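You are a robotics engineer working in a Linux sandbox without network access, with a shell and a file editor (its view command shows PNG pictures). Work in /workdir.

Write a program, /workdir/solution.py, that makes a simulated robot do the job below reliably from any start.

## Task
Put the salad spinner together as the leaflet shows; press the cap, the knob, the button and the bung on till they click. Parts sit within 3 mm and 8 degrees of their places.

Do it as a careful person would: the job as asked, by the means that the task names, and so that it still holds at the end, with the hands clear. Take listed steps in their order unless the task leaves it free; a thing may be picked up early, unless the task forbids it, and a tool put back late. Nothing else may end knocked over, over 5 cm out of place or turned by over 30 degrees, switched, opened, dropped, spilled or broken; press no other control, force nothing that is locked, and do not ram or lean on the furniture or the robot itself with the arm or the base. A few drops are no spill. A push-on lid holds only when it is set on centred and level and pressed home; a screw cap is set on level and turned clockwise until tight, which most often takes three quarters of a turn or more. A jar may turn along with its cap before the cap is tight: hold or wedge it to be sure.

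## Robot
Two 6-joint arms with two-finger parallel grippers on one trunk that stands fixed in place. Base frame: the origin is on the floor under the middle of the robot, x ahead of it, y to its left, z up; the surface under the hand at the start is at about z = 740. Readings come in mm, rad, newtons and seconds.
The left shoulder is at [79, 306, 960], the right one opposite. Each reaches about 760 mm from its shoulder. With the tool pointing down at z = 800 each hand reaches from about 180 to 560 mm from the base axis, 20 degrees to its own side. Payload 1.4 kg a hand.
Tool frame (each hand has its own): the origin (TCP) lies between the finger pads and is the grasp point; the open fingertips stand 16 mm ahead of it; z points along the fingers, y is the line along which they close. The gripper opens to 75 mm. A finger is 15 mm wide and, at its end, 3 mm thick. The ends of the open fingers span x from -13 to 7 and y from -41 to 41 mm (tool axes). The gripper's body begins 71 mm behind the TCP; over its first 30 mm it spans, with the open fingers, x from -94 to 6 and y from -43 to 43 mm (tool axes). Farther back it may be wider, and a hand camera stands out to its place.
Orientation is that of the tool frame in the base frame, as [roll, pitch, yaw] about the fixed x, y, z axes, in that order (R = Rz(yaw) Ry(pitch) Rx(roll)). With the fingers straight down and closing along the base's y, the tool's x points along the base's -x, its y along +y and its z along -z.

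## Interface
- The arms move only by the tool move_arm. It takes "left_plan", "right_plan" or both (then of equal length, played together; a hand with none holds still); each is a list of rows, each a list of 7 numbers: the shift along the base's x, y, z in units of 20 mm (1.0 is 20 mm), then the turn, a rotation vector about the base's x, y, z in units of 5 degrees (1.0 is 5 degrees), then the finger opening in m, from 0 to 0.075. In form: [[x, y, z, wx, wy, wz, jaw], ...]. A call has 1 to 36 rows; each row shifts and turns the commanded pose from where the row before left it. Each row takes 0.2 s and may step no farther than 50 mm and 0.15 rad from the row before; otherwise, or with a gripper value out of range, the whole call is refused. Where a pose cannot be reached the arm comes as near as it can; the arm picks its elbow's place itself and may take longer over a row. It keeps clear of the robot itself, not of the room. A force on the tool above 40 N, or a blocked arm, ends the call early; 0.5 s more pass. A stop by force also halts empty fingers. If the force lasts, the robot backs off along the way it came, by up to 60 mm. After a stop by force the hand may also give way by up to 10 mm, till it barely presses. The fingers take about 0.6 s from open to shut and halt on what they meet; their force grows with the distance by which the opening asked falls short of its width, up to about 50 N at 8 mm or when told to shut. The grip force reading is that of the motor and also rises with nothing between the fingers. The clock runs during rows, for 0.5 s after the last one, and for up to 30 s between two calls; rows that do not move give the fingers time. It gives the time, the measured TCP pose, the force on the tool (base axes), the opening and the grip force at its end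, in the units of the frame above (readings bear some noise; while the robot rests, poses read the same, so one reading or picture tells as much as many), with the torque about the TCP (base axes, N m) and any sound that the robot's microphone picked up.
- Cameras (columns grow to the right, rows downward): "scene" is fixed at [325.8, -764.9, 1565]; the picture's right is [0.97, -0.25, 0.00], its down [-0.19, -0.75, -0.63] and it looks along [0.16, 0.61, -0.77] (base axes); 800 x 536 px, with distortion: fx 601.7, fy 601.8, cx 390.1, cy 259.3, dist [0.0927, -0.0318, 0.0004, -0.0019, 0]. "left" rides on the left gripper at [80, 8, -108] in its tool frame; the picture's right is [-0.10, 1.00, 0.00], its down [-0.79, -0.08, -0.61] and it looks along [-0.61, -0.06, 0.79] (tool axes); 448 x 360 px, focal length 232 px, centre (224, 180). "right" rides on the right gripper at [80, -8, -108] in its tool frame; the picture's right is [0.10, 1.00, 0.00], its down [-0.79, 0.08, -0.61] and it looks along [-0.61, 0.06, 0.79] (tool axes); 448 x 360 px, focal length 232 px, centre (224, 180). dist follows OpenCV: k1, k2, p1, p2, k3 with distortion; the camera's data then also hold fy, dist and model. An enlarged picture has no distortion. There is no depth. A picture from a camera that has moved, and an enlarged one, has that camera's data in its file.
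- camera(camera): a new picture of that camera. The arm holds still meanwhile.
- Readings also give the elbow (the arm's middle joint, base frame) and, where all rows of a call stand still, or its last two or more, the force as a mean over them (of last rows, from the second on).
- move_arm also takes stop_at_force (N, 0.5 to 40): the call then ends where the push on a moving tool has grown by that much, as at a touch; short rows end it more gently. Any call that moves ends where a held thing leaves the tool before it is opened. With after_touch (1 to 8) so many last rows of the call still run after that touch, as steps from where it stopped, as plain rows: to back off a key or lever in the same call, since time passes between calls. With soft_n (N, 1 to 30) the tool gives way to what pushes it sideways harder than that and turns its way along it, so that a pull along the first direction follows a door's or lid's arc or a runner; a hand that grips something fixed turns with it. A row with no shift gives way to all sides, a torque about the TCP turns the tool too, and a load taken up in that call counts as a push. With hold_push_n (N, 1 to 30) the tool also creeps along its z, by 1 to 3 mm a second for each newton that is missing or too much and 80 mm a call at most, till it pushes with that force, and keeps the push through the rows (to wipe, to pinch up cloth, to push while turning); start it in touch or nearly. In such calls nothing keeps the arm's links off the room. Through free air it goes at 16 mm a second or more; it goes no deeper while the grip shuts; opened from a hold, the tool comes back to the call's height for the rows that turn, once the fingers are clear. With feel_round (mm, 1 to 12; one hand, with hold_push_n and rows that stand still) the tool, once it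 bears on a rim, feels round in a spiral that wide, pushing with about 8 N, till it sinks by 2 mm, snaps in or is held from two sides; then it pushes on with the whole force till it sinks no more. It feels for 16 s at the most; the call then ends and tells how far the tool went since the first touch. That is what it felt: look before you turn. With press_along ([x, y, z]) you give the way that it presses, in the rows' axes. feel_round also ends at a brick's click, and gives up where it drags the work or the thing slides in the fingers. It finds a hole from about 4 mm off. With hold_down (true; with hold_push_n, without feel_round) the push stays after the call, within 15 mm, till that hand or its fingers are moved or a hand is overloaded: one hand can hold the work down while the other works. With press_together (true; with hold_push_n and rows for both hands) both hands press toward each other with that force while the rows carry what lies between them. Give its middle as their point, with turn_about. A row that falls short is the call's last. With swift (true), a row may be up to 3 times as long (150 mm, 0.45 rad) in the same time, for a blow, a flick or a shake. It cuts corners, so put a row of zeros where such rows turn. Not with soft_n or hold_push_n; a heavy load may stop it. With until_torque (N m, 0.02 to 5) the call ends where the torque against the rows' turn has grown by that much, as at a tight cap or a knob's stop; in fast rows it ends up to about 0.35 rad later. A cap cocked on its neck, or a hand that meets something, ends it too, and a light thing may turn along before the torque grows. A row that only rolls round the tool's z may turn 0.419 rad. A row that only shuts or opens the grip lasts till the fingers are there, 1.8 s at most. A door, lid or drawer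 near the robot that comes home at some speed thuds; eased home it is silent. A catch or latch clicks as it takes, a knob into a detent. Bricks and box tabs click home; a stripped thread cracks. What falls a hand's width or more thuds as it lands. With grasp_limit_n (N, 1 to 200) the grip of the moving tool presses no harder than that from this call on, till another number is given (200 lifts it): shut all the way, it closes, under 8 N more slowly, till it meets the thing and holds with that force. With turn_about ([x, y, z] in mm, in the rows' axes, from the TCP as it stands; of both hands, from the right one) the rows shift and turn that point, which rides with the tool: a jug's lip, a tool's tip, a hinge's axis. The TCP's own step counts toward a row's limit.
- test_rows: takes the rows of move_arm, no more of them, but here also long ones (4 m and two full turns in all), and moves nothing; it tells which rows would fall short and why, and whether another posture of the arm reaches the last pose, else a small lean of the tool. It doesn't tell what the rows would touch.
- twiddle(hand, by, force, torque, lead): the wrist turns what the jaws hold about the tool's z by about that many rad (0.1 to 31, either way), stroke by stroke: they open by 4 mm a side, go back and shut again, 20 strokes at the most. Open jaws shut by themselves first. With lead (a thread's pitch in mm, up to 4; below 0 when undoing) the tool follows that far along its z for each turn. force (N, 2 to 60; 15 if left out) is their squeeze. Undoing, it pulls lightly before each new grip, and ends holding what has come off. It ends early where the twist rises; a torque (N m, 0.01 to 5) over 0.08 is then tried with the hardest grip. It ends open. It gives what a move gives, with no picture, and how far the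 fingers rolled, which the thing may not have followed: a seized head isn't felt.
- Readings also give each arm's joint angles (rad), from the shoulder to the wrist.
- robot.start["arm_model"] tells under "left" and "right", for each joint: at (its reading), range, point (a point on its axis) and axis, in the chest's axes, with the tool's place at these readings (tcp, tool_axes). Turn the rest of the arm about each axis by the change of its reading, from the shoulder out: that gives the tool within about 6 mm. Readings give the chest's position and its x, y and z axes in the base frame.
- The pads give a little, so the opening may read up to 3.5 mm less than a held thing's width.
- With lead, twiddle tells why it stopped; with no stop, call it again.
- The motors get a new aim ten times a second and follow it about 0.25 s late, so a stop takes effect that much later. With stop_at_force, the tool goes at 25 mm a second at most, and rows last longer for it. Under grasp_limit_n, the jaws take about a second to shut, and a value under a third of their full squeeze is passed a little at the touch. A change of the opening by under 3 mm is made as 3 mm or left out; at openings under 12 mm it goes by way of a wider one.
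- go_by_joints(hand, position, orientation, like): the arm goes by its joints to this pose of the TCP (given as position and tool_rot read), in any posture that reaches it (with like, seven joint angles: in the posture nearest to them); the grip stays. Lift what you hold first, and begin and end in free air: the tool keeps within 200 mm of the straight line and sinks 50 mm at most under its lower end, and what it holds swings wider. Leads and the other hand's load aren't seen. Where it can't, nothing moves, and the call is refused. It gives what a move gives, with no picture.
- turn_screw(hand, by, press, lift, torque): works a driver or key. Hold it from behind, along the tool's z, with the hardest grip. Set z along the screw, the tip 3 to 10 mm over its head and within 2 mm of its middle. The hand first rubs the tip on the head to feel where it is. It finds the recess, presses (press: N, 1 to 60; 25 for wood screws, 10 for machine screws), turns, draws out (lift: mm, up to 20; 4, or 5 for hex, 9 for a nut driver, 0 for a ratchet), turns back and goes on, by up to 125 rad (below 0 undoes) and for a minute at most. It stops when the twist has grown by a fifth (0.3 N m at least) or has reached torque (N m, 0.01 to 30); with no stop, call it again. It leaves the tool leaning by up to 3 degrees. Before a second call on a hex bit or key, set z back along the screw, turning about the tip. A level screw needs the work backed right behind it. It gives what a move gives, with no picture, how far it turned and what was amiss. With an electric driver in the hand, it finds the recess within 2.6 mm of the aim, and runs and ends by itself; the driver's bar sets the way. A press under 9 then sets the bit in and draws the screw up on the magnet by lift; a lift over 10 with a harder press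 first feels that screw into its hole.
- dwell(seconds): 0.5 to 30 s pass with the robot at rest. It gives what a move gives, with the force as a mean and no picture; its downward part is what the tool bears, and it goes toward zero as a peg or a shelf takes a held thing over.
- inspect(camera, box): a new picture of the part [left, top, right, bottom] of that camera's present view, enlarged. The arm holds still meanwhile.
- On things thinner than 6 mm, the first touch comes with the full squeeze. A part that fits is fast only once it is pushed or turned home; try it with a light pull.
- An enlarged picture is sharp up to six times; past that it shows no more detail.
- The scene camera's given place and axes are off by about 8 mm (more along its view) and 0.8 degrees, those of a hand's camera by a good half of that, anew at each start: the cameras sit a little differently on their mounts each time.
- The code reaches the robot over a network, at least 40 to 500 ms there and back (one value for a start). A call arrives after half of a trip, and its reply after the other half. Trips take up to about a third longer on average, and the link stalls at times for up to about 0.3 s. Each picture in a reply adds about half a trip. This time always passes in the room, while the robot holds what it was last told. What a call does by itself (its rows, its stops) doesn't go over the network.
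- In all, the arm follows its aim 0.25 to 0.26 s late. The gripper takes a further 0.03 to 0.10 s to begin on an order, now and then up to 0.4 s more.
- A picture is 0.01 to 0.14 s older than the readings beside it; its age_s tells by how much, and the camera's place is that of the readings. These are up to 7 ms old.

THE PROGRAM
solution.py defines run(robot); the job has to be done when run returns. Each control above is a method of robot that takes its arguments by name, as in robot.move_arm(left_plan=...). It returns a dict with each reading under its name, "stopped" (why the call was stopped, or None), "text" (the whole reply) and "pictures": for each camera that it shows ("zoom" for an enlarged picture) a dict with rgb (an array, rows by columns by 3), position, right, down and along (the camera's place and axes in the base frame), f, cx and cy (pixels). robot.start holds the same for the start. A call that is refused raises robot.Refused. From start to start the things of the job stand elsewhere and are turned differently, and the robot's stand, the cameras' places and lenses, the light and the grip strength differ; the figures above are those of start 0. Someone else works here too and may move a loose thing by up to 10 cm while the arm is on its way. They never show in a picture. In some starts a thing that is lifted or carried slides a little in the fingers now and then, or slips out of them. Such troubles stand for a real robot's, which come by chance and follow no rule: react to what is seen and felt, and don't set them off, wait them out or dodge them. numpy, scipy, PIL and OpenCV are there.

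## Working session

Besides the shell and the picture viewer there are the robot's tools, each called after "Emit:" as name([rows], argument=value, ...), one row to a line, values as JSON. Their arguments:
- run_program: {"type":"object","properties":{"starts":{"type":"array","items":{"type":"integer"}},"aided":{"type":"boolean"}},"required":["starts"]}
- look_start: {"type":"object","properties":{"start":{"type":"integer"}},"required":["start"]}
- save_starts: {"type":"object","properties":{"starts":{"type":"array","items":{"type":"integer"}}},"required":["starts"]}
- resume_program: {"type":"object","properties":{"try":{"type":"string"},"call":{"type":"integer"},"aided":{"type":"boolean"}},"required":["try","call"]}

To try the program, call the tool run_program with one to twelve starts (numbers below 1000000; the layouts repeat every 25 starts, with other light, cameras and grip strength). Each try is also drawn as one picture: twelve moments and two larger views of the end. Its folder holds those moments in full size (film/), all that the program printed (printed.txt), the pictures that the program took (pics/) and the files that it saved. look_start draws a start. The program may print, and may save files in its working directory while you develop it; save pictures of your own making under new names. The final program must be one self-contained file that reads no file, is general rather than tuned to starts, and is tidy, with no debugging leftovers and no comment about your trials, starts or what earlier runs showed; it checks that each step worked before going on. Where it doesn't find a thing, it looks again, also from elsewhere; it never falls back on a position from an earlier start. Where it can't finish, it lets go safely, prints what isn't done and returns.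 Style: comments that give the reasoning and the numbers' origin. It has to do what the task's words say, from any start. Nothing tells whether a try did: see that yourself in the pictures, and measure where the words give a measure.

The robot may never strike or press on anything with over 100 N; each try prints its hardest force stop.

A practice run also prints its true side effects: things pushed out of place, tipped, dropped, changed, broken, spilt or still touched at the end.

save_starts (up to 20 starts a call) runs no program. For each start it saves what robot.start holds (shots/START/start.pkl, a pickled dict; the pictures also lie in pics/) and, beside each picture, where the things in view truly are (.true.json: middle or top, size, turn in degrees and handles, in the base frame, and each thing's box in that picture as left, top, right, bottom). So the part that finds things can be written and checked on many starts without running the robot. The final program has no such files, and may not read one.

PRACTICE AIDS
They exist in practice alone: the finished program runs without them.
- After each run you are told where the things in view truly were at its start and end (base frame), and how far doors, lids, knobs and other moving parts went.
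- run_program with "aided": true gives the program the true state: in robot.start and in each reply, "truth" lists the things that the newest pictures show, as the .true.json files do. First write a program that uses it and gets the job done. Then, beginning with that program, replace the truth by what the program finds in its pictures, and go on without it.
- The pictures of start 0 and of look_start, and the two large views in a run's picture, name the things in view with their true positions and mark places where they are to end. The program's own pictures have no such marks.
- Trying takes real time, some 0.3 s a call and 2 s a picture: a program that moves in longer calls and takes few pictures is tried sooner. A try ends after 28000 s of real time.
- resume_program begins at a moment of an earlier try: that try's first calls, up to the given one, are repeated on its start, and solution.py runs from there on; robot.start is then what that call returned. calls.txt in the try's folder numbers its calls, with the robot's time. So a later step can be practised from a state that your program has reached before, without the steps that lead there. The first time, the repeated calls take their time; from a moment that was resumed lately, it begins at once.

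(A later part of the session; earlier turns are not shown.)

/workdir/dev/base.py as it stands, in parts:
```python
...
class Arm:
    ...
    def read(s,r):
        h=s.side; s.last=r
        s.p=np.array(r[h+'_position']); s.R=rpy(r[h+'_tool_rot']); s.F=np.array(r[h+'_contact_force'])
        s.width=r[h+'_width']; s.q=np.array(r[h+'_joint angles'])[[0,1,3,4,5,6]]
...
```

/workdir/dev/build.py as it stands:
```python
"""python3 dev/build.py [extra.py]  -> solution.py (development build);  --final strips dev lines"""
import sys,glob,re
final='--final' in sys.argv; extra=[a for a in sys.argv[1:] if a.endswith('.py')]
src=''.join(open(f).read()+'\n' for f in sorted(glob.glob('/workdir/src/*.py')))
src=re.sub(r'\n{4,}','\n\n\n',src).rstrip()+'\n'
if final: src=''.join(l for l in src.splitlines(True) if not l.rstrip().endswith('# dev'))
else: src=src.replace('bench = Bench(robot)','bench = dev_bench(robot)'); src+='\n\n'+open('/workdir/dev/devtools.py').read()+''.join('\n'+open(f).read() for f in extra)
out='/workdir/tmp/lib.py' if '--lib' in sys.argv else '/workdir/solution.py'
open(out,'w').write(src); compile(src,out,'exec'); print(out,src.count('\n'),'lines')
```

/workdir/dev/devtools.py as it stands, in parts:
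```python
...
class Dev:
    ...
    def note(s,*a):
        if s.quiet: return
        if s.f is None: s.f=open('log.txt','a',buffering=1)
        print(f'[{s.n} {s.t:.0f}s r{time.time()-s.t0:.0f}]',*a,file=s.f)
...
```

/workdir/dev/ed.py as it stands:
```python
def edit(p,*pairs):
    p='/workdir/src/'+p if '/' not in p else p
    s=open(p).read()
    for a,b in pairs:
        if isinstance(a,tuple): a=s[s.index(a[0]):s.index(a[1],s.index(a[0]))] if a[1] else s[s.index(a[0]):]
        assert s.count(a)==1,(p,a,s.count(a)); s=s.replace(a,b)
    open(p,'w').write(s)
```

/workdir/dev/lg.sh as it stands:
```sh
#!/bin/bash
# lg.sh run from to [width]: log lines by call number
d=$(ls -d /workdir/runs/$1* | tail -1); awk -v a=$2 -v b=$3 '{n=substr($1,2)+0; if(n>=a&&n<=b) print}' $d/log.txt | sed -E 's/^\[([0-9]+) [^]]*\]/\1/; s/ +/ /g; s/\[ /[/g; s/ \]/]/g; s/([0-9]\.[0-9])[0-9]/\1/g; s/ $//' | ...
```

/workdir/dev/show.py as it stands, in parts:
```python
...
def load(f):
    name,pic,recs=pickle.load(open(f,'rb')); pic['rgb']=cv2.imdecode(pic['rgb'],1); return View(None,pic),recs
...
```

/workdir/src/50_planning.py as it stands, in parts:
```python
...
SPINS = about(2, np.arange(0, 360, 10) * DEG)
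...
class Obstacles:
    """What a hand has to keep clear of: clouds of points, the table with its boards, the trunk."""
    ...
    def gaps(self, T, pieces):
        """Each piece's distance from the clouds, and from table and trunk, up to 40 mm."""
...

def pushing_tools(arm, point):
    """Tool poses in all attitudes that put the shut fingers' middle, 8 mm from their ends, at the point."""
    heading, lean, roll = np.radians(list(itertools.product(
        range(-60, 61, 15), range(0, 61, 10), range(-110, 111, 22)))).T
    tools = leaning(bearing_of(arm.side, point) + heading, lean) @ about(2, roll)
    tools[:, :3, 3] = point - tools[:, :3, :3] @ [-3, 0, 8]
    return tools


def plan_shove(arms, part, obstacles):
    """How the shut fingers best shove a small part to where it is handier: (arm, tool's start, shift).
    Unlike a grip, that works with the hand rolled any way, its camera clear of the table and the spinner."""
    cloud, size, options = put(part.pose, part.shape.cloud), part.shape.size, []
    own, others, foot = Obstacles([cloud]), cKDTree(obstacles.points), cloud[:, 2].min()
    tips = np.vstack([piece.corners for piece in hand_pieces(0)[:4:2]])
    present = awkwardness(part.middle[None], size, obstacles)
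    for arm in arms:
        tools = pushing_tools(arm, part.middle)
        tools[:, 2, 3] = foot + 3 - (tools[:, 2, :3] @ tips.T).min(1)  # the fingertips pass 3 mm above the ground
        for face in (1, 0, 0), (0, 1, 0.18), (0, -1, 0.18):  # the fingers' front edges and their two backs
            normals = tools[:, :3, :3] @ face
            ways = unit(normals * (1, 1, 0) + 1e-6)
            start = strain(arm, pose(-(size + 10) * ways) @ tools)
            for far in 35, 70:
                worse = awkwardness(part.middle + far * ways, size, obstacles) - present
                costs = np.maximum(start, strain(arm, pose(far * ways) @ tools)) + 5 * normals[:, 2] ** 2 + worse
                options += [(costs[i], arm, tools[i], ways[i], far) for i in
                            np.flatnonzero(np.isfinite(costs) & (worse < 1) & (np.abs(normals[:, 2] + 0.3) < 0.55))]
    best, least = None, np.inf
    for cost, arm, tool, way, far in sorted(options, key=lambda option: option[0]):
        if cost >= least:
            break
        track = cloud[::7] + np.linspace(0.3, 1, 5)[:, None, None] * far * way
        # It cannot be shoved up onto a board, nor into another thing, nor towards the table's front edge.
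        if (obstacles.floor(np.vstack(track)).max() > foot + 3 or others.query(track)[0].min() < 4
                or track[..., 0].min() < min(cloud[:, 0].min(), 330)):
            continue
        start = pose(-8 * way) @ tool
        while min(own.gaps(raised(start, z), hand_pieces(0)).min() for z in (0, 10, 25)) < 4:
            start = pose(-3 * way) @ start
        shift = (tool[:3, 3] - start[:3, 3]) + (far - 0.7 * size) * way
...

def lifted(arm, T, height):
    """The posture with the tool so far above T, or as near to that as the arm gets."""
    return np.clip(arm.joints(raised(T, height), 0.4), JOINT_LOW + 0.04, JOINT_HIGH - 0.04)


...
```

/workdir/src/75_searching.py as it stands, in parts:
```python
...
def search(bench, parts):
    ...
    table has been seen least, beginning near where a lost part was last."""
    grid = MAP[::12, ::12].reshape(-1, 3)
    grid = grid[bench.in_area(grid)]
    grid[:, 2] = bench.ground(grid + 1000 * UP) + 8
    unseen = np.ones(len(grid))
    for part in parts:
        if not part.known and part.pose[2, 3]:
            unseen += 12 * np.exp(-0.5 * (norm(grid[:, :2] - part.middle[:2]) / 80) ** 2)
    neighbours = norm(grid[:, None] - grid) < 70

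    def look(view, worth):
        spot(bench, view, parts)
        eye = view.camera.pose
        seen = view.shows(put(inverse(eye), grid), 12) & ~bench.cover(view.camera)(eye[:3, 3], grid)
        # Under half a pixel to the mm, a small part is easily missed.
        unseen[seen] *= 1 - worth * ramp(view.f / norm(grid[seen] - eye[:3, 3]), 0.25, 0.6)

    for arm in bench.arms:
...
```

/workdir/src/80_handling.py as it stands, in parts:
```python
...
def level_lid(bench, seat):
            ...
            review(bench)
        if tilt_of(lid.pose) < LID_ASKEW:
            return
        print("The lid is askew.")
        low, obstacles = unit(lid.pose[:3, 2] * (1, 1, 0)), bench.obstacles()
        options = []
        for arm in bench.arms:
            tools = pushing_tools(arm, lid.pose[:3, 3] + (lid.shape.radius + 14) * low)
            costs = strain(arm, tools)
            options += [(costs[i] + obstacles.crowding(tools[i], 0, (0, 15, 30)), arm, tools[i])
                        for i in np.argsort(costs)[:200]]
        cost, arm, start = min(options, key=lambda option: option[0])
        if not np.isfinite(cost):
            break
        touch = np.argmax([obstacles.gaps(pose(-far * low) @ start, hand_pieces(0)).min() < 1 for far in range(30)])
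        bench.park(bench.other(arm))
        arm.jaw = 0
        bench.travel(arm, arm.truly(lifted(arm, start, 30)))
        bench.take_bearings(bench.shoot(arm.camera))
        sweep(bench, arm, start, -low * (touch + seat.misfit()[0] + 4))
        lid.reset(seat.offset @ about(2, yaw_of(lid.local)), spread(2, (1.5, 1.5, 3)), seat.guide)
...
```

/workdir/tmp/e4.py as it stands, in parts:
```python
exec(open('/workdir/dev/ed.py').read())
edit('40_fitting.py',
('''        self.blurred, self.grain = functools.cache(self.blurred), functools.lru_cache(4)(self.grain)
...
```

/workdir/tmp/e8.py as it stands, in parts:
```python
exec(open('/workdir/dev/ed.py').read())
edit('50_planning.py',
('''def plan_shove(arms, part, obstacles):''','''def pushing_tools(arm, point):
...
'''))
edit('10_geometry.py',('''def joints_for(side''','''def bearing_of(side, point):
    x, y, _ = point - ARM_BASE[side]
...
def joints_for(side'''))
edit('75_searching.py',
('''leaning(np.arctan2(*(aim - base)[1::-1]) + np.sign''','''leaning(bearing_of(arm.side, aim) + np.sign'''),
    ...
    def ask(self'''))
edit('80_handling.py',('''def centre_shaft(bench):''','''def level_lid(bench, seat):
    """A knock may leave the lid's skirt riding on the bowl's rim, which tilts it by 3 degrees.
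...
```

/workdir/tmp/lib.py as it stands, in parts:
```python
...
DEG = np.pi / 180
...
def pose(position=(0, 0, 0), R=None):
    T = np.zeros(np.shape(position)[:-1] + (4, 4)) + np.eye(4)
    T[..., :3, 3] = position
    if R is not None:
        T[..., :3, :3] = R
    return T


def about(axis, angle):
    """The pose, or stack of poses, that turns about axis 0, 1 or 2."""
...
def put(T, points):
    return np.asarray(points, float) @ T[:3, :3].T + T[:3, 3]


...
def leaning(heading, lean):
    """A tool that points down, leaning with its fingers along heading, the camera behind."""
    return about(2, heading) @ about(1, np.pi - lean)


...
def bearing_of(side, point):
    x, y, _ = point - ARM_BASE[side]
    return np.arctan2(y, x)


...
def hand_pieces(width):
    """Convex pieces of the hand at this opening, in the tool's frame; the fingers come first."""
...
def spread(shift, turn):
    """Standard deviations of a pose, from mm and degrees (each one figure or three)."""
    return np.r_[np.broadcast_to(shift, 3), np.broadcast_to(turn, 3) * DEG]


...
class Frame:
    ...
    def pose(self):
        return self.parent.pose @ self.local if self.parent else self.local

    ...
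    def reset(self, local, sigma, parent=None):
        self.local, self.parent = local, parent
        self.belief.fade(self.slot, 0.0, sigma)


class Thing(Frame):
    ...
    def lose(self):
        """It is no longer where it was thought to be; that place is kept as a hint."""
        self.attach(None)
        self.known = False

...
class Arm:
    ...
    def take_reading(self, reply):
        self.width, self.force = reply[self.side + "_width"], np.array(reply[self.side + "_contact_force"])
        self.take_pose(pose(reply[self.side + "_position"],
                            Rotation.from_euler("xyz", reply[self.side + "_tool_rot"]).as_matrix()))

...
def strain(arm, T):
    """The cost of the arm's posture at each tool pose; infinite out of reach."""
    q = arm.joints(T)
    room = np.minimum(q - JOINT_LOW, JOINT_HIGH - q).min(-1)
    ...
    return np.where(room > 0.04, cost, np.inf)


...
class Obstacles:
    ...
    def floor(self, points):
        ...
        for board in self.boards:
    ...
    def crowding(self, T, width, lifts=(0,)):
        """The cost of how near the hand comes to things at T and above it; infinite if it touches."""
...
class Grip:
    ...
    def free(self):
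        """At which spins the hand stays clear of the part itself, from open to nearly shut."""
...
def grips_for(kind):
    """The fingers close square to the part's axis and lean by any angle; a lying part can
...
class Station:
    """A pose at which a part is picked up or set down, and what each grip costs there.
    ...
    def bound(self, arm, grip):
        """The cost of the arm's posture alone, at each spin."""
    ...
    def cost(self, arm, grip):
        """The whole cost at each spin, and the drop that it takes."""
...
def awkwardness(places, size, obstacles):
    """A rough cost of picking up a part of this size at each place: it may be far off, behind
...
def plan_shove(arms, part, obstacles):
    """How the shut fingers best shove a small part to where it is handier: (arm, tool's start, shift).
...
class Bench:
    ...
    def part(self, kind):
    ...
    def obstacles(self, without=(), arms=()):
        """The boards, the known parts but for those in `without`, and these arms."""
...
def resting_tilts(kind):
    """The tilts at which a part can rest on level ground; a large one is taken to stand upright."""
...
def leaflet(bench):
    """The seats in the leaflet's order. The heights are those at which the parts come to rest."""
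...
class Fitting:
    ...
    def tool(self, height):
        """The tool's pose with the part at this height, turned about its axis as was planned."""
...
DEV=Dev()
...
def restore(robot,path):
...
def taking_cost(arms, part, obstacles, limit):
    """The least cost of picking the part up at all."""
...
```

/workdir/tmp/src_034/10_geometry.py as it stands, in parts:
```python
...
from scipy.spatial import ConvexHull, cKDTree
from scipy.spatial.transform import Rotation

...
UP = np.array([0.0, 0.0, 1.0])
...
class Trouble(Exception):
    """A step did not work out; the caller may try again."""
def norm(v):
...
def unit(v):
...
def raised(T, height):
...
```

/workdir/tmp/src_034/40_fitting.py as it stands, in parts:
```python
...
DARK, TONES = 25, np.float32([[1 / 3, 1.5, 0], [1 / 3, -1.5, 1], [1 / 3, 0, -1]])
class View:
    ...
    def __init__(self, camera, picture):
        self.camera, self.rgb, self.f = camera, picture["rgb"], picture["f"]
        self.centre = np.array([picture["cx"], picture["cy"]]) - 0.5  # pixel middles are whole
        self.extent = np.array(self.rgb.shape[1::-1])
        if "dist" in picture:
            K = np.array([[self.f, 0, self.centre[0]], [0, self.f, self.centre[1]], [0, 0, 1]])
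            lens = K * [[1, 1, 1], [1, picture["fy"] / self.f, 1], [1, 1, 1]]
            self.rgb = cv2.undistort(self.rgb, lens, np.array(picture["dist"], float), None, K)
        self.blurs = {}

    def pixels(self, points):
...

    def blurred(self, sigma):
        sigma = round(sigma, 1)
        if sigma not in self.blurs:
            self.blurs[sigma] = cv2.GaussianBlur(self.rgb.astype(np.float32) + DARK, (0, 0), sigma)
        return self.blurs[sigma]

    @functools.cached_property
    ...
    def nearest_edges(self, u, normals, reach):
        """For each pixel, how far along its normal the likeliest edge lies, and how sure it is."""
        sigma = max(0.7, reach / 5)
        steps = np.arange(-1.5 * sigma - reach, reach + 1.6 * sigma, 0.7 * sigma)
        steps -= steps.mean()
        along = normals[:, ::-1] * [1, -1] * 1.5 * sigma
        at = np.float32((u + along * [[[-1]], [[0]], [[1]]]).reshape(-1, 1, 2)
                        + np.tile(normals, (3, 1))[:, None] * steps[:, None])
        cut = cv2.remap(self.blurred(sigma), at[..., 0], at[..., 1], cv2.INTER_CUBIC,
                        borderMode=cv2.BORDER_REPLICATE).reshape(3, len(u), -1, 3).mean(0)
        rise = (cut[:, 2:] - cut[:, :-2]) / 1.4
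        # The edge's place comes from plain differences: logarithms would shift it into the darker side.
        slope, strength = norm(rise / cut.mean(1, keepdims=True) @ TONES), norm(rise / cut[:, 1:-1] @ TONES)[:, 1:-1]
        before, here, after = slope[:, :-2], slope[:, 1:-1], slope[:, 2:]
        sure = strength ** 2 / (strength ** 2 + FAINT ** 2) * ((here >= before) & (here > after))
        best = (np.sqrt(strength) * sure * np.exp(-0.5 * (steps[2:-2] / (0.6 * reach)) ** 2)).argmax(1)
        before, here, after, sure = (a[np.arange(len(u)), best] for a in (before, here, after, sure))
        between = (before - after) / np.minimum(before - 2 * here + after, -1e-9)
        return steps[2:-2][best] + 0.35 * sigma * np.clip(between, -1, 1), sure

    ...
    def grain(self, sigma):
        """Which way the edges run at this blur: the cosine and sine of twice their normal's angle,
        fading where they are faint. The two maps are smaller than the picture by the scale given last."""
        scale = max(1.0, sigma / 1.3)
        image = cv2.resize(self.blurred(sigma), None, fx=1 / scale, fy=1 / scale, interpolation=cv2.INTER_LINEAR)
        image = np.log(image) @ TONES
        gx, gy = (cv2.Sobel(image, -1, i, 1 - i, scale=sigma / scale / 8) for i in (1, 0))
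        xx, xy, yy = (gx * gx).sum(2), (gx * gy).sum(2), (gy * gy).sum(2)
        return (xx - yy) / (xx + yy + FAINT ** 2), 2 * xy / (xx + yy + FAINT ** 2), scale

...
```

```bash
cd /workdir; tail -6 tmp/mem.txt; grep -h spent runs/036_*/log.txt | awk '{print $NF}' | sort -n | tail -2; cat dev/cover3.py; grep -E "DROPP" runs/036_start16[67]/log.txt | cut -c1-140 | tail -30; ls runs/036_start166/ck runs/036_start167/ck | tr '\n' ' '
```

```text
08:20:00
Mem:            3984         893        3040          13         332        3090
  RSS COMMAND 526892 python3.13 22692 python3.13 16728 python3.13 15820 process_api  4216 sh  3960 ps  3404 tr 
08:22:01
Mem:            3984         408        3547          13         306        3576
  RSS COMMAND 22692 python3.13 17068 python3.13 15048 process_api  3964 ps  3436 tr  3388 bash  3308 head 
619
619
"""plans for dropped parts in all resting attitudes: python3 dev/cover3.py seed n kinds..."""
import sys,glob
exec(open('/workdir/tmp/lib.py').read()); DEV.quiet=True
rng=np.random.default_rng(int(sys.argv[1])); n=int(sys.argv[2])
for kind in sys.argv[3:]:
    cks=sorted(f[len('/workdir/runs/'):] for f in glob.glob(f'/workdir/runs/028*/ck/*[0-9]_{kind}.pkl'))
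    for tilt in resting_tilts(kind)[1:]:
        if kind in REVERSIBLE and tilt>3: continue
        out=[]; t0=time.time()
        for _ in range(n):
            b,i=restore(object(),cks[rng.integers(len(cks))]); seat=leaflet(b)[i-1]; p=seat.part
            sp=free_spots(p,b.obstacles([p])); sp=sp[(sp[:,0]>280)&(sp[:,0]<620)&(np.abs(sp[:,1])<380)]; at=sp[rng.integers(len(sp)),:3]
            T=about(2,rng.uniform(0,6.3))@about(1,tilt); T[:3,3]=at-T[:3,:3]@p.shape.middle; T[2,3]+=at[2]-put(T,p.shape.cloud)[:,2].min()
            p.reset(T,spread(1,1)); p.known=True
            c,t=plan_for(b,seat,[])
            out.append(f'{c.total:.0f}'+'R'*(c.target is not t) if c else f'NONE({at[0]:.0f},{at[1]:.0f})')
        print(kind,round(tilt/DEG),*out,f'{(time.time()-t0)/n:.0f}s',flush=True)
runs/036_start166/log.txt:[103 147s r194] DROPPING basket row 4
runs/036_start166/log.txt:[105 151s r198] DROPPED [([665.0, 365.0, 787.0], 0)]
runs/036_start166/log.txt:[160 218s r285] DROPPING plate row 3
runs/036_start166/log.txt:[162 222s r289] DROPPED [([448.0, 254.0, 785.0], 0)]
runs/036_start166/log.txt:[217 287s r376] DROPPING lid row 4
runs/036_start166/log.txt:[219 291s r381] DROPPED [([593.0, -286.0, 761.0], 0)]
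runs/036_start166/log.txt:[303 388s r533] DROPPING sun row 3
runs/036_start166/log.txt:[305 392s r536] DROPPED [([720.0, -168.0, 750.0], 90)]
runs/036_start166/log.txt:[595 809s r1256] DROPPING planet row 6
runs/036_start166/log.txt:[597 814s r1261] DROPPED [([587.0, -106.0, 757.0], 0), ([469.0, -79.0, 755.0], 25), ([390.0, -74.0, 749.0], 180)]
runs/036_start166/log.txt:[792 1122s r1673] DROPPING planet row 7
runs/036_start166/log.txt:[794 1126s r1677] DROPPED [([395.0, 83.0, 853.0], 0), ([451.0, -14.0, 754.0], 90), ([434.0, 62.0, 853.0], 0)]
runs/036_start167/log.txt:[106 132s r195] DROPPING basket row 7
runs/036_start167/log.txt:[108 136s r200] DROPPED [([570.0, 450.0, 787.0], 0)]
runs/036_start167/log.txt:[214 243s r353] DROPPING lid row 13
runs/036_start167/log.txt:[216 249s r362] DROPPED [([530.0, -54.0, 771.0], 6)]
runs/036_start167/log.txt:[301 338s r510] DROPPING sun row 11
runs/036_start167/log.txt:[303 342s r517] DROPPED [([578.0, 38.0, 750.0], 94)]
runs/036_start167/log.txt:[761 988s r1525] DROPPING wheel row 6
runs/036_start167/log.txt:[763 992s r1530] DROPPED [([424.0, -247.0, 768.0], 0)]
runs/036_start167/log.txt:[854 1091s r1676] DROPPING collar row 8
runs/036_start167/log.txt:[856 1095s r1680] DROPPED [([423.0, -55.0, 752.0], 0)]
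runs/036_start167/log.txt:[940 1200s r1803] DROPPING cap row 4
runs/036_start167/log.txt:[942 1204s r1805] DROPPED [([378.0, -112.0, 755.0], 0)]
runs/036_start167/log.txt:[1042 1323s r1957] DROPPING knob row 13
runs/036_start167/log.txt:[1044 1328s r1962] DROPPED [([552.0, 156.0, 751.0], 83)]
runs/036_start166/ck: 0056_room.pkl 0089_basket.pkl 0141_on_basket.pkl 0147_plate.pkl 0194_on_plate.pkl 0201_lid.pkl 0280_on_lid.pkl 0286_sun.pkl 0535_on_sun.pkl 0547_planet.pkl 0710_on_planet.pkl 0716_planet.pkl 0759_on_planet.pkl 0766_planet.pkl  runs/036_start167/ck: 0068_room.pkl 0093_basket.pkl 0148_on_basket.pkl 0154_plate.pkl 0194_on_plate.pkl 0199_lid.pkl 0274_on_lid.pkl 0286_sun.pkl 0365_on_sun.pkl 0376_planet.pkl 0431_on_planet.pkl 0437_planet.pkl 0493_on_planet.pkl 0500_planet.pkl 0739_on_planet.pkl 0746_wheel.pkl 0826_on_wheel.pkl 0839_collar.pkl 0918_on_collar.pkl 0925_cap.pkl 1004_on_cap.pkl 1013_knob.pkl 
```

```bash
cd /workdir && pkill -f "sleep 120"; pkill -f "tmp/mem.txt"; grep -h spent runs/036_start154/log.txt | awk '{printf "%s ", $NF}'; echo; sed -n 4,12p tmp/mem.txt | cut -c1-150; dev/lg.sh 036_start166 303 535 150 | grep -E "=====|TROUBLE|SHOVE|EXAMINE|MET|clue|DROP" | cut -c1-150 | head -70
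```

```text
534 534 534 534 534 534 534 534 534 534 534 582 582 582 582 
07:35:59
Mem:            3984        1788        1938          13         523        2195
  RSS COMMAND 417928 python3.13 413180 python3.13 402392 python3.13 367024 python3.13 22692 python3.13 18380 process_api 16520 python3.13 
07:37:59
Mem:            3984        2827         825          13         598        1156
  RSS COMMAND 542552 python3.13 514312 python3.13 479424 python3.13 443080 python3.13 410912 python3.13 401252 python3.13 22692 python3.13 
07:39:59
Mem:            3984        2790         823          13         638        1194
  RSS COMMAND 517596 python3.13 479928 python3.13 471516 python3.13 449840 python3.13 401728 python3.13 401412 python3.13 22692 python3.13 
303 DROPPING sun row 3
305 DROPPED [([720.0, -168.0, 750.0], 90)]
305 TROUBLE the sun slipped out of the fingers
307 clue right sun [702. -172. 757.5] -> sun 1.5 2.5 [708. -162.1 753.3] tilt 91
316 EXAMINE sun t88:0.0
318 TROUBLE the sun is not where it seemed to be
320 clue right sun [700. -176. 757.5] -> sun 1.7 2.9 [709.4 -164.3 750.5] tilt 90
329 EXAMINE sun t90:8.2 t90:8.3 t90:8.2 t91:8.3 t90:4.6 t90:4.7 t89:4.7
331 SHOVE sun [708.8 -171.4 749.7] right [-7.2 -82.0 0.] [0.7 -0.0 -0.6] [-0.0 -1. -0.0] -0.4693436508236943
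346 clue right sun [700. -248. 757.5] -> sun 1.7 2.8 [705.6 -238.3 751.0] tilt 90
355 EXAMINE sun t90:5.3 t91:5.4 t90:5.4 t89:3.5 t90:3.5
357 SHOVE sun [705.1 -248.1 750.2] right [-17.3 -83.6 0.] [0.7 -0.1 -0.6] [-0.2 -0.9 -0.0] -0.716516066407801
372 clue right sun [686. -324. 757.5] -> sun 1.7 2.7 [690.7 -314.4 751.2] tilt 90
381 EXAMINE sun t90:8.1 t90:8.0 t90:8.1 t90:8.1 t90:5.2 t90:5.0 t90:5.0
383 SHOVE sun [689.4 -323.6 750.1] right [-3.2 -50.2 0.] [0.6 -0.0 -0.7] [-0.0 -1. -0.0] 0.897391016565698
400 clue right sun [686. -368. 757.5] -> sun 1.7 2.7 [689.7 -357.2 750.9] tilt 90
409 EXAMINE sun t90:8.4 t90:8.4 t90:8.4 t90:8.4 t90:5.4 t90:5.4 t90:5.2
411 SHOVE sun [689.1 -366.7 750.1] right [-37.2 -80.1 0.] [0.6 -0.0 -0.7] [-0.4 -0.8 -0.2] -0.995032882416123
426 clue right sun [680. -418. 757.5] -> sun 1.6 2.5 [678.8 -409.1 750.2] tilt 90
435 EXAMINE sun t90:5.3 t90:5.4 t90:5.3 t90:3.0 t90:3.0
437 SHOVE sun [685.3 -415.6 749.9] right [-56.5 -64. 0.] [0.6 -0.3 -0.6] [-0.6 -0.7 -0.3] -2.150531746099692
455 clue right sun [630. -452. 757.5] -> sun 1.6 2.4 [625.0 -450.1 750.9] tilt 90
464 EXAMINE sun t89:4.6 t90:4.6 t90:4.6 t90:2.6 t90:2.7
466 ===== sun REST [428.0 -233.3 757.9] t90 right from [636. -454. 750.] t89 lean 31>30 w 18.8 drop 0.0 cost 3.5/11.9
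488 ===== sun right from [434. -242. 758.] t89 lean 36>54 w 18.8 drop 2.0 cost 2.3/2.3
503 MET SOMETHING 1.132770346618921
```

```bash
cd /workdir && dev/lg.sh 036_start167 500 739 150 | grep -E "=====|TROUBLE|SHOVE|EXAMINE|MET|clue|DROP" | cut -c1-130 | head -60; ps aux | grep -c "[s]leep 120"
```

```text
511 EXAMINE planet t26:0.0
513 TROUBLE the planet is not where it seemed to be
515 clue left planet [474. 90. 757.5] -> planet 1.2 1.6 [463.1 88.2 758.8] tilt 127
519 clue scene planet [664. 214. 757.5] -> planet 0.0 0.0
523 clue left planet [460. 88. 757.5] -> planet 1.6 2.1 [458.8 88.5 760.1] tilt 137
532 EXAMINE planet t135:2.2 t130:2.5 t50:1.2
534 TROUBLE the planet is not where it seemed to be
536 clue left planet [660. 214. 757.5] -> planet 0.0 0.0
540 clue scene planet [664. 214. 757.5] -> planet 0.0 0.0
544 clue left planet [464. 88. 757.5] -> planet 1.6 2.2 [463.2 90.9 753.5] tilt 130
553 EXAMINE planet t130:2.1 t129:2.2 t51:1.2
555 SHOVE planet [468.6 91.1 751.4] right [-74.9 -47.5 0.] [0.0 0.7 -0.6] [-0.7 -0.4 -0.5] 0.534423697921922
572 clue right planet [424. 98. 757.5] -> planet 0.9 1.1 [391.8 36.5 771.9] tilt 90
573 clue right planet [406. 58. 757.5] -> planet 1.8 2.5 [410.6 73.5 758.5] tilt 130
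584 EXAMINE planet t130:2.3 t130:2.4 t50:1.3
586 TROUBLE the planet is not where it seemed to be
591 clue scene planet [664. 214. 757.5] -> planet 0.0 0.0
595 clue left planet [414. 70. 757.5] -> planet 1.8 2.4 [413.1 68.4 756.2] tilt 130
604 EXAMINE planet t130:2.4 t130:2.4 t50:1.1
606 SHOVE planet [419.5 70.5 751.3] right [-77.8 -27.8 0.] [-0.0 0.6 -0.7] [-0.9 -0.3 -0.2] -7.32646220832011
623 clue right planet [348. 64. 757.5] -> planet 1.8 2.4 [340.0 56.3 758.2] tilt 129
634 EXAMINE planet t129:5.0 t130:5.0 t130:5.0 t50:2.5 t50:2.5
636 ===== planet REST [366.4 -12.5 762.5] t90 left from [347. 57. 752.] t129 lean 25>30 w 29 drop 0.0 cost 5.4/12.9
647 MET SOMETHING 2.616537363427233
657 MET SOMETHING 1.505897961247108
660 ===== planet right from [371. -18. 763.] t90 lean 35>52 w 14 drop 1.0 cost 1.5/1.5
1
```

```bash
cd /workdir && kill $(ps aux | grep "[s]leep 120" | awk '{print $2}') 2>/dev/null; for j in /tmp/bash_jobs.*/*/; do grep -l "mem.txt" $j/* 2>/dev/null; done | head -2; ps -eo pid,ppid,pgid,cmd | grep -v "ps -eo" | grep -E "bash|sleep" | cut -c1-120; cat > dev/shovemap.py <<'EOF'
"""where round the spinner a small part can be shoved: python3 dev/shovemap.py ck"""
import sys,glob
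exec(open('/workdir/tmp/lib.py').read()); DEV.quiet=True
b,i=restore(object(),sys.argv[1]); seat=leaflet(b)[i-1]; p=seat.part; bowl=b.part('bowl').pose[:3,3]; rng=np.random.default_rng(0)
print(p.kind,bowl)
ob=b.obstacles([p]); tree=cKDTree(ob.points)
for a in range(-90,91,30) if len(sys.argv)<3 else eval(sys.argv[2]):
    out=[]; t0=time.time()
    for r in (0,110,135,165):
        T0=about(2,rng.uniform(0,6.3))@about(1,rng.choice(resting_tilts(p.kind)[:-1]))
        for rr in [r] if r else range(75,110,2):
            at=bowl+rr*np.array([np.cos(a*DEG),np.sin(a*DEG),0]); T=T0.copy(); T[:3,3]=at-T[:3,:3]@p.shape.middle
            c=put(T,p.shape.cloud); T[2,3]+=ob.floor(c).max()-c[:,2].min()
            if tree.query(put(T,p.shape.cloud))[0].min()>2: break
        p.reset(T,spread(1,1)); p.known=True
        try:
            arm,start,shift=plan_shove(b.arms,p,ob); out.append(f'{rr}:{arm.side[0]}({shift[0]:.0f},{shift[1]:.0f})')
        except Trouble:
            c=taking_cost(b.arms,p,ob,40); out.append(f'{rr}:NONE/grip{c:.0f}')
    print(a,*[f'{o:18}' for o in out],f'{(time.time()-t0)/4:.0f}s',flush=True)
EOF
python3 dev/build.py --lib; export OMP_NUM_THREADS=1; (timeout 500 python3 dev/shovemap.py 036_start167/ck/1013_knob.pkl > tmp/a.txt 2>&1 & timeout 500 python3 dev/shovemap.py 036_start166/ck/0766_planet.pkl > tmp/b.txt 2>&1; wait); cat tmp/a.txt tmp/b.txt
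```

```text
 8765  8764  8765 bash /dev/fd/3
24829     1 24821 bash /dev/fd/3
25354  8765  8765 bash /dev/fd/3
25355 25354 25355 bash /dev/fd/3
25371 24829 24821 sleep 120
25374 25355 25355 grep -E bash|sleep
/workdir/tmp/lib.py 2815 lines
knob [408.16 164.3  742.29]
-90 95:r(85,-16)       110:r(-78,-28)     135:r(-45,-5)      165:r(62,-60)      7s
-60 85:NONE/grip40     110:r(-79,-48)     135:r(37,12)       165:r(47,-61)      15s
-30 99:NONE/grip6      110:NONE/grip40    135:NONE/grip1     165:l(-57,-69)     26s
0 93:NONE/grip40     110:NONE/grip40    135:NONE/grip2     165:l(-1,54)       23s
30 99:NONE/grip7      110:NONE/grip2     135:NONE/grip1     165:l(-35,-38)     14s
60 101:NONE/grip5     110:NONE/grip1     135:l(-66,51)      165:l(-68,62)      18s
90 85:NONE/grip5      110:l(49,56)       135:l(56,44)       165:l(-45,7)       13s
planet [398.09  58.06 742.64]
-90 91:r(-53,-9)       110:r(80,-3)       135:r(81,17)       165:r(-47,-20)     9s
-60 91:NONE/grip40     110:r(-40,-36)     135:r(44,6)        165:r(-64,-57)     14s
-30 91:NONE/grip3      110:r(-67,-54)     135:r(-55,-65)     165:r(-73,-45)     21s
0 89:NONE/grip40     110:NONE/grip40    135:NONE/grip2     165:l(-29,84)      20s
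30 87:NONE/grip6      110:NONE/grip5     135:NONE/grip3     165:l(-53,-10)     11s
60 85:NONE/grip6      110:l(84,-19)      135:l(-73,45)      165:l(-63,58)      15s
90 91:NONE/grip40     110:l(72,41)       135:l(-53,10)      165:l(-53,6)       13s
```

```bash
cd /workdir && kill -- -24821; cat > tmp/t.py <<'EOF'
import sys,glob
exec(open('/workdir/tmp/lib.py').read()); DEV.quiet=True
run,ck,kind=sys.argv[1:4]
b,i=restore(object(),f'{run}/ck/{ck}'); seat=leaflet(b)[i-1]; p=seat.part
for f in sorted(glob.glob(f'/workdir/runs/{run}/v/*.pkl'))[::-1]:
    name,pic,recs=pickle.load(open(f,'rb'))
    if recs[-1]['kind']==kind: break
T=[T for k,T,me in recs[-1]['parts'] if me][0]; p.reset(T,spread(1,1)); p.known=True
print(f,p.middle,T[:3,2],b.part('bowl').pose[:3,3])
ob=b.obstacles([p]); src=Station(p.pose,ob)
opts=[]
for arm in b.arms:
    for g in grips_for(kind):
        if np.isfinite(src.bound(arm,g).min()) and g.free.any():
            c=src.cost(arm,g)[0]
            if np.isfinite(c.min()):
                j=c.argmin(); tool=p.pose@g.holds[j]; opts.append((round(g.cost+c.min(),1),arm.side,g.width,tool[:3,2].round(2),tool[:3,0].round(2)))
for o in sorted(opts,key=lambda o:o[0])[:8]: print(o)
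print(len(opts))
pickle.dump(T,open(f'/workdir/tmp/pose_{kind}.pkl','wb'))
EOF
export OMP_NUM_THREADS=1; timeout 400 python3 tmp/t.py 036_start167 1013_knob.pkl knob & timeout 400 python3 tmp/t.py 036_start166 0766_planet.pkl planet > tmp/b.txt; wait; cat tmp/b.txt; ls runs/036_start167/v | tail -5;  ls runs/036_start166/v | tail -5
```

```text
/workdir/runs/036_start167/v/1112.pkl [537.66 183.07 750.29] [-0.95 -0.28  0.12] [408.16 164.3  742.29]
0
/workdir/runs/036_start166/v/0862.pkl [440.27 -15.08 754.67] [-0.96  0.28  0.01] [398.09  58.06 742.64]
0
1101s.jpg
1111.pkl
1111l.jpg
1112.pkl
1112s.jpg
0858r.jpg
0861.pkl
0861r.jpg
0862.pkl
0862s.jpg
```

```bash
cd /workdir && cat > tmp/t2.py <<'EOF'
import sys,glob,collections
exec(open('/workdir/tmp/lib.py').read()); DEV.quiet=True
run,ck,kind=sys.argv[1:4]
b,i=restore(object(),f'{run}/ck/{ck}'); seat=leaflet(b)[i-1]; part=seat.part
part.reset(pickle.load(open(f'/workdir/tmp/pose_{kind}.pkl','rb')),spread(1,1)); part.known=True
obstacles=b.obstacles([part])
# which hand attitudes can stand with their shut fingers beside the part at all
cloud=put(part.pose,part.shape.cloud); foot=cloud[:,2].min(); tips = np.vstack([piece.corners for piece in hand_pieces(0)[:4:2]])
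for arm in b.arms:
    heading, lean, roll = np.radians(list(itertools.product(range(-150, 181, 30), range(0, 76, 15), range(-180, 180, 30)))).T
    tools = leaning(bearing_of(arm.side, part.middle) + heading, lean) @ about(2, roll)
    tools[:, :3, 3] = part.middle - tools[:, :3, :3] @ [-3, 0, 8]
    tools[:, 2, 3] = foot + 3 - (tools[:, 2, :3] @ tips.T).min(1)
    s=strain(arm,tools); ok=[]
    for j in np.flatnonzero(np.isfinite(s)):
        c=obstacles.crowding(tools[j],0,(0,15,30))
        if np.isfinite(c): ok.append((round(s[j]+c,1),*np.degrees([heading[j],lean[j],roll[j]]).round(),tools[j][:3,2].round(1),tools[j][:3,0].round(1)))
    print(arm.side,np.isfinite(s).sum(),len(ok))
    for o in sorted(ok,key=lambda o:o[0])[:9]: print('  ',*o)
P=part.middle; print('awk',awkwardness(P[None],part.shape.size,obstacles),[ (a,awkwardness((P+50*np.array([np.cos(a*DEG),np.sin(a*DEG),0]))[None],part.shape.size,obstacles).round(1)[0].item()) for a in range(0,360,45)])
EOF
export OMP_NUM_THREADS=1; timeout 400 python3 tmp/t2.py 036_start167 1013_knob.pkl knob & timeout 400 python3 tmp/t2.py 036_start166 0766_planet.pkl planet > tmp/b.txt; wait; cat tmp/b.txt
```

```text
left 275 18
   1.4 -90.0 30.0 -30.0 [-0.1 -0.5 -0.9] [-0.3  0.8 -0.4]
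   1.5 -90.0 30.0 -180.0 [-0.1 -0.5 -0.9] [-0.2 -0.8  0.5]
   1.7 -90.0 30.0 150.0 [-0.1 -0.5 -0.9] [ 0.3 -0.8  0.4]
   1.9 -120.0 15.0 120.0 [-0.2 -0.2 -1. ] [ 0.3 -0.9  0.1]
   2.8 -90.0 45.0 0.0 [-0.2 -0.7 -0.7] [ 0.2  0.7 -0.7]
   3.7 -90.0 15.0 -150.0 [-0.1 -0.3 -1. ] [-0.7 -0.7  0.2]
   4.1 -150.0 0.0 150.0 [-0. -0. -1.] [-0.7 -0.7  0. ]
   4.1 -120.0 0.0 -180.0 [-0. -0. -1.] [-0.7 -0.7  0. ]
   4.1 -90.0 0.0 -150.0 [-0. -0. -1.] [-0.7 -0.7  0. ]
right 38 0
awk [6.03] [(0, 6.0), (45, 8.4), (90, 4.4), (135, 10.6), (180, 13.6), (225, 13.9), (270, 6.6), (315, 5.6)]
left 273 0
right 319 2
   3.7 60.0 45.0 90.0 [-0.1  0.7 -0.7] [-1.  -0.1 -0. ]
   3.8 60.0 45.0 60.0 [-0.1  0.7 -0.7] [-0.8 -0.5 -0.4]
awk [11.47] [(0, 8.6), (45, 13.6), (90, 11.8), (135, 11.6), (180, 11.8), (225, 8.2), (270, 4.7), (315, 2.2)]
```

```bash
cd /workdir && cat > tmp/e.py <<'EOF'
exec(open('/workdir/dev/ed.py').read())
edit('50_planning.py',(('def pushing_tools(arm, point):','def lifted('),'''def pushing_tools(arm, point):
    """Tool poses within reach, in all attitudes, that put the shut fingers' middle, 8 mm from
    their ends, at the point."""
    heading, lean, roll = np.radians(list(itertools.product(
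        range(-120, 121, 20), range(5, 66, 10), range(-180, 180, 20)))).T
    tools = leaning(bearing_of(arm.side, point) + heading, lean) @ about(2, roll)
    tools[:, :3, 3] = point - tools[:, :3, :3] @ [-3, 0, 8]
    return tools[np.isfinite(strain(arm, tools))]


def plan_shove(arms, part, obstacles):
    """How the shut fingers best shove a small part to where it is handier: (arm, tool's start, shift).
    Unlike a grip, that works with the hand rolled any way, its camera clear of the table and the spinner."""
    cloud, size, options = put(part.pose, part.shape.cloud), part.shape.size, []
    own, others, foot = Obstacles([cloud]), cKDTree(obstacles.points), cloud[:, 2].min()

    def open_track(shift):
        """It cannot be shoved up onto a board, nor into another thing, nor towards the table's front edge."""
        track = np.vstack([cloud[::7] + share * shift for share in np.linspace(0.3, 1, 5)])
        return (obstacles.floor(track).max() < foot + 3 and others.query(track)[0].min() > 4
                and track[:, 0].min() >= min(cloud[:, 0].min(), 330))

    shifts = [far * way for far in (35, 70) for way in SPINS[:, :3, 0] if open_track(far * way)]
    present, *after = awkwardness(part.middle + np.array([0 * UP, *shifts]), size, obstacles)
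    tips = np.vstack([piece.corners for piece in hand_pieces(0)[:4:2]])
    for arm in arms:
        tools = pushing_tools(arm, part.middle)
        tools[:, 2, 3] = foot + 3 - (tools[:, 2, :3] @ tips.T).min(1)  # the fingertips pass 3 mm above the ground
        tools = tools[[np.isfinite(obstacles.crowding(tool, 0, (0, 30))) for tool in tools]]
        # The part goes straightest before the fingers' front edges or their two backs.
        faces = unit([(1, 0, 0), (0, 1, 0.18), (0, -1, 0.18)]) @ tools[:, :3, :3].mT
        for shift, worse in zip(shifts, after - present):
            costs = np.maximum(*(strain(arm, pose(end) @ tools) for end in (-(size + 10) * unit(shift), shift)))
            costs += 10 * (1 - (faces @ unit(shift)).max(1)) + worse
            options += [(costs[i], arm, tools[i], shift) for i in np.argsort(costs)[:12] if worse < 3]
    best, least = None, np.inf
    for cost, arm, tool, shift in sorted(options, key=lambda option: option[0]):
        if cost >= least:
            break
        way = unit(shift)
        start = pose(-8 * way) @ tool
        while min(own.gaps(raised(start, z), hand_pieces(0)).min() for z in (0, 10, 25)) < 4:
            start = pose(-3 * way) @ start
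        stroke = tool[:3, 3] - start[:3, 3] + shift - 0.7 * size * way
        stops = [pose(share * stroke) @ start for share in (0, 0.5, 1)]
        cost += max(strain(arm, T) / 2 + obstacles.crowding(T, 0, (0, 15, 30)) for T in stops)
        if cost < least:
            best, least = (arm, start, stroke), cost
    if not best:
        raise Trouble(f"the {part.name} is out of the hands' reach")
    DEV.note("SHOVE", part.name, part.middle, best[0].side, best[2], best[1][:3, 2], best[1][:3, 0], least)  # dev
    return best


'''))
edit('40_fitting.py',('''        self.blurs = {}
''',''),('''    def blurred(self, sigma):
        sigma = round(sigma, 1)
        if sigma not in self.blurs:
            self.blurs[sigma] = cv2.GaussianBlur(self.rgb.astype(np.float32) + DARK, (0, 0), sigma)
        return self.blurs[sigma]
''','''    @functools.lru_cache(10)
    def blurred(self, sigma):
        return cv2.GaussianBlur(self.rgb.astype(np.float32) + DARK, (0, 0), sigma)
'''),('cv2.remap(self.blurred(sigma), at','cv2.remap(self.blurred(round(sigma, 1)), at'),
('image = cv2.resize(self.blurred(sigma), None, fx=1 / scale, fy=1 / scale, interpolation=cv2.INTER_LINEAR)','image = cv2.resize(self.blurred(round(sigma, 1)), None, fx=1 / scale, fy=1 / scale)'))
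edit('75_searching.py',('''    neighbours = norm(grid[:, None] - grid) < 70
''','''    neighbours = cdist(grid, grid) < 70
'''))
edit('10_geometry.py',('from scipy.spatial.transform','from scipy.spatial.distance import cdist\nfrom scipy.spatial.transform'))
edit('80_handling.py',('''            costs = strain(arm, tools)
            options += [(costs[i] + obstacles.crowding(tools[i], 0, (0, 15, 30)), arm, tools[i])
                        for i in np.argsort(costs)[:200]]
        cost, arm, start = min(options, key=lambda option: option[0])
''','''            options += [(strain(arm, tool) + obstacles.crowding(tool, 0, (0, 15, 30)), arm, tool) for tool in tools]
        cost, arm, start = min(options, key=lambda option: option[0], default=(np.inf, None, None))
'''))
EOF
python3 tmp/e.py; python3 dev/build.py --lib; export OMP_NUM_THREADS=1; (timeout 500 python3 dev/shovemap.py 036_start167/ck/1013_knob.pkl > tmp/a.txt 2>&1 & timeout 500 python3 dev/shovemap.py 036_start166/ck/0766_planet.pkl > tmp/b.txt 2>&1; wait); cat tmp/a.txt tmp/b.txt
```

```text
/workdir/tmp/lib.py 2814 lines
knob [408.16 164.3  742.29]
-90 95:r(82,-14)       110:r(-72,-26)     135:r(-45,0)       165:r(66,-55)      8s
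-60 85:NONE/grip40     110:r(85,15)       135:r(37,13)       165:r(66,-55)      7s
-30 99:r(34,20)        110:r(0,39)        135:r(25,30)       165:r(-7,38)       7s
0 93:NONE/grip40     110:NONE/grip40    135:l(-17,97)      165:l(-17,48)      5s
30 99:l(57,-48)       110:l(57,-48)      135:l(30,-25)      165:l(-41,-35)     5s
60 101:l(-53,64)      110:l(67,-24)      135:l(-69,40)      165:l(-71,59)      7s
90 85:l(-56,10)       110:l(72,42)       135:l(-51,18)      165:l(-45,16)      9s
planet [398.09  58.06 742.64]
-90 91:r(81,-29)       110:r(83,0)        135:r(27,-75)      165:r(-47,-8)      6s
-60 91:r(-74,-43)      110:r(-74,-43)     135:r(45,0)        165:r(-72,-41)     7s
-30 91:r(-59,-70)      110:r(-43,-74)     135:r(-55,-66)     165:r(-74,-43)     5s
0 89:NONE/grip40     110:NONE/grip40    135:l(-30,83)      165:l(-15,84)      5s
30 87:l(25,-44)       110:l(42,-15)      135:l(44,-8)       165:l(-53,-9)      6s
60 85:l(86,-31)       110:l(-66,55)      135:l(-66,55)      165:l(-68,57)      8s
90 91:l(80,0)         110:l(78,28)       135:l(-50,18)      165:l(-53,9)       9s
```

```bash
cd /workdir && sed -n '/^def dev_bench/,$p' dev/devtools.py | cut -c1-220; grep -n "FIRST" dev/devtools.py | cut -c1-200; sed -n 1041,1046p runs/036_start167/calls.txt; sed -n 791,796p runs/036_start166/calls.txt
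```

```text
def dev_bench(robot):
    global FIRST
    if not RESUME: return Bench(robot)
    b,FIRST=restore(robot,RESUME); return b
125:FIRST=0
130:    if not FIRST: checkpoint(b,'room',0); _move_bowl(b)
133:    global FIRST
135:    b,FIRST=restore(robot,RESUME); return b
1041 1322.8 s inspect
1042 1323.4 s test_rows
1043 1328.2 s move_arm
1044 1328.2 s camera
1045 1328.3 s camera
1046 1328.5 s inspect
791 1121.7 s inspect
792 1122.4 s test_rows
793 1126.1 s move_arm
794 1126.3 s camera
795 1126.6 s camera
796 1126.9 s inspect
```

```bash
cd /workdir && sed -n 120,136p dev/devtools.py | cut -c1-200; cat > tmp/r.py <<'EOF'
RESUME='x'
def dev_bench(robot):
    global FIRST
    ck,n={True:('036_start167/ck/1013_knob.pkl',1043),False:('036_start166/ck/0766_planet.pkl',793)}[robot.start['time']>1200]
    b,FIRST=restore(robot,ck); DEV.n=n
    for arm in b.arms: arm.take_reading(robot.start); arm.jaw=0 if arm.width<1 else 75
    leaflet(b)[FIRST-1].part.lose()
    return b
EOF
python3 dev/build.py tmp/r.py
```

```text
            limit = min(limit, grip.cost + source.cost(arm, grip)[0][grip.free].min())
    return limit



FIRST=0
_survey,_move_bowl=survey,move_bowl
def survey(b):
    if not RESUME: _survey(b)
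def move_bowl(b):
    if not FIRST: checkpoint(b,'room',0); _move_bowl(b)

def dev_bench(robot):
    global FIRST
    if not RESUME: return Bench(robot)
    b,FIRST=restore(robot,RESUME); return b
/workdir/solution.py 2823 lines
```

Emit:
resume_program(try="036_start166", call=793, aided=true)

```text
start 166: the program ran to its end; ended at 1719 s after 261 calls; force stops 0; side effects: none; picture: runs/037_start166/film.png
truly, at the start (base frame, mm): spinner bowl middle [508.0, 40.0, 790.0], turned -90.0 degrees; spinner basket middle [652.0, 366.0, 787.0], turned -22.0 degrees; drive plate middle [430.0, 256.0, 785.0], turned -90.0 degrees; spinner lid middle [570.0, -283.0, 761.0], turned -90.0 degrees; small gear middle [658.0, -114.0, 757.0], turned 46.0 degrees; planet gear middle [587.0, -106.0, 757.0], turned -154.0 degrees; planet gear middle [469.0, -80.0, 755.0], turned 75.0 degrees; planet gear middle [376.0, -91.0, 757.0], turned 56.0 degrees; crank wheel middle [344.0, -353.0, 767.0], turned 97.0 degrees; spacer collar middle [492.0, -156.0, 752.0], turned 34.0 degrees; brake plunger middle [672.0, 202.0, 759.0], turned -99.0 degrees; centre cap middle [381.0, -178.0, 755.0], turned 127.0 degrees; crank knob middle [657.0, 120.0, 751.0], turned -44.0 degrees; brake button middle [443.0, 385.0, 759.0], turned -1.0 degrees; bung middle [373.0, 466.0, 759.0], turned 140.0 degrees; gear board middle [508.0, -238.0, 744.0], turned -90.0 degrees
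truly, at the end (base frame, mm): spinner bowl middle [411.0, 63.0, 790.0], turned -88.0 degrees; spinner basket middle [410.0, 65.0, 792.0], turned -1.0 degrees; drive plate middle [408.0, 69.0, 863.0], turned -137.0 degrees; spinner lid middle [408.0, 69.0, 851.0], turned -85.0 degrees; small gear middle [408.0, 69.0, 858.0], turned 43.0 degrees; planet gear middle [393.0, 90.0, 857.0], turned 172.0 degrees; planet gear middle [501.0, 24.0, 754.0], turned -62.0 degrees; planet gear middle [433.0, 72.0, 859.0], turned -80.0 degrees; crank wheel middle [342.0, -354.0, 767.0], turned 97.0 degrees; spacer collar middle [491.0, -156.0, 752.0], turned 34.0 degrees; brake plunger middle [672.0, 202.0, 759.0], turned -99.0 degrees; centre cap middle [381.0, -179.0, 755.0], turned 124.0 degrees; crank knob middle [657.0, 120.0, 751.0], turned -44.0 degrees; brake button middle [443.0, 385.0, 759.0], turned -1.0 degrees; bung middle [373.0, 466.0, 759.0], turned 140.0 degrees; checked napkin middle [437.0, -521.0, 765.0], its own corners [[418.0, -581.0, 741.0], [520.0, -509.0, 742.0], [496.0, -581.0, 787.0], [345.0, -535.0, 741.0]], 17% lying open
Fitting the planet: the planet is not where it was.
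Fitting the planet: the planet is not where it was.
Fitting the planet: the planet is not where it was.
Fitting the planet: the planet is not where it was.
Fitting the planet: the planet is not where it was.
Fitting the planet: the planet is not where it was.
Fitting the planet: the planet is not where it was.
Giving up: the planet could not be fitted.
Not seen to be in place: planet, wheel, collar, cap, knob, plunger, button, bung.
```

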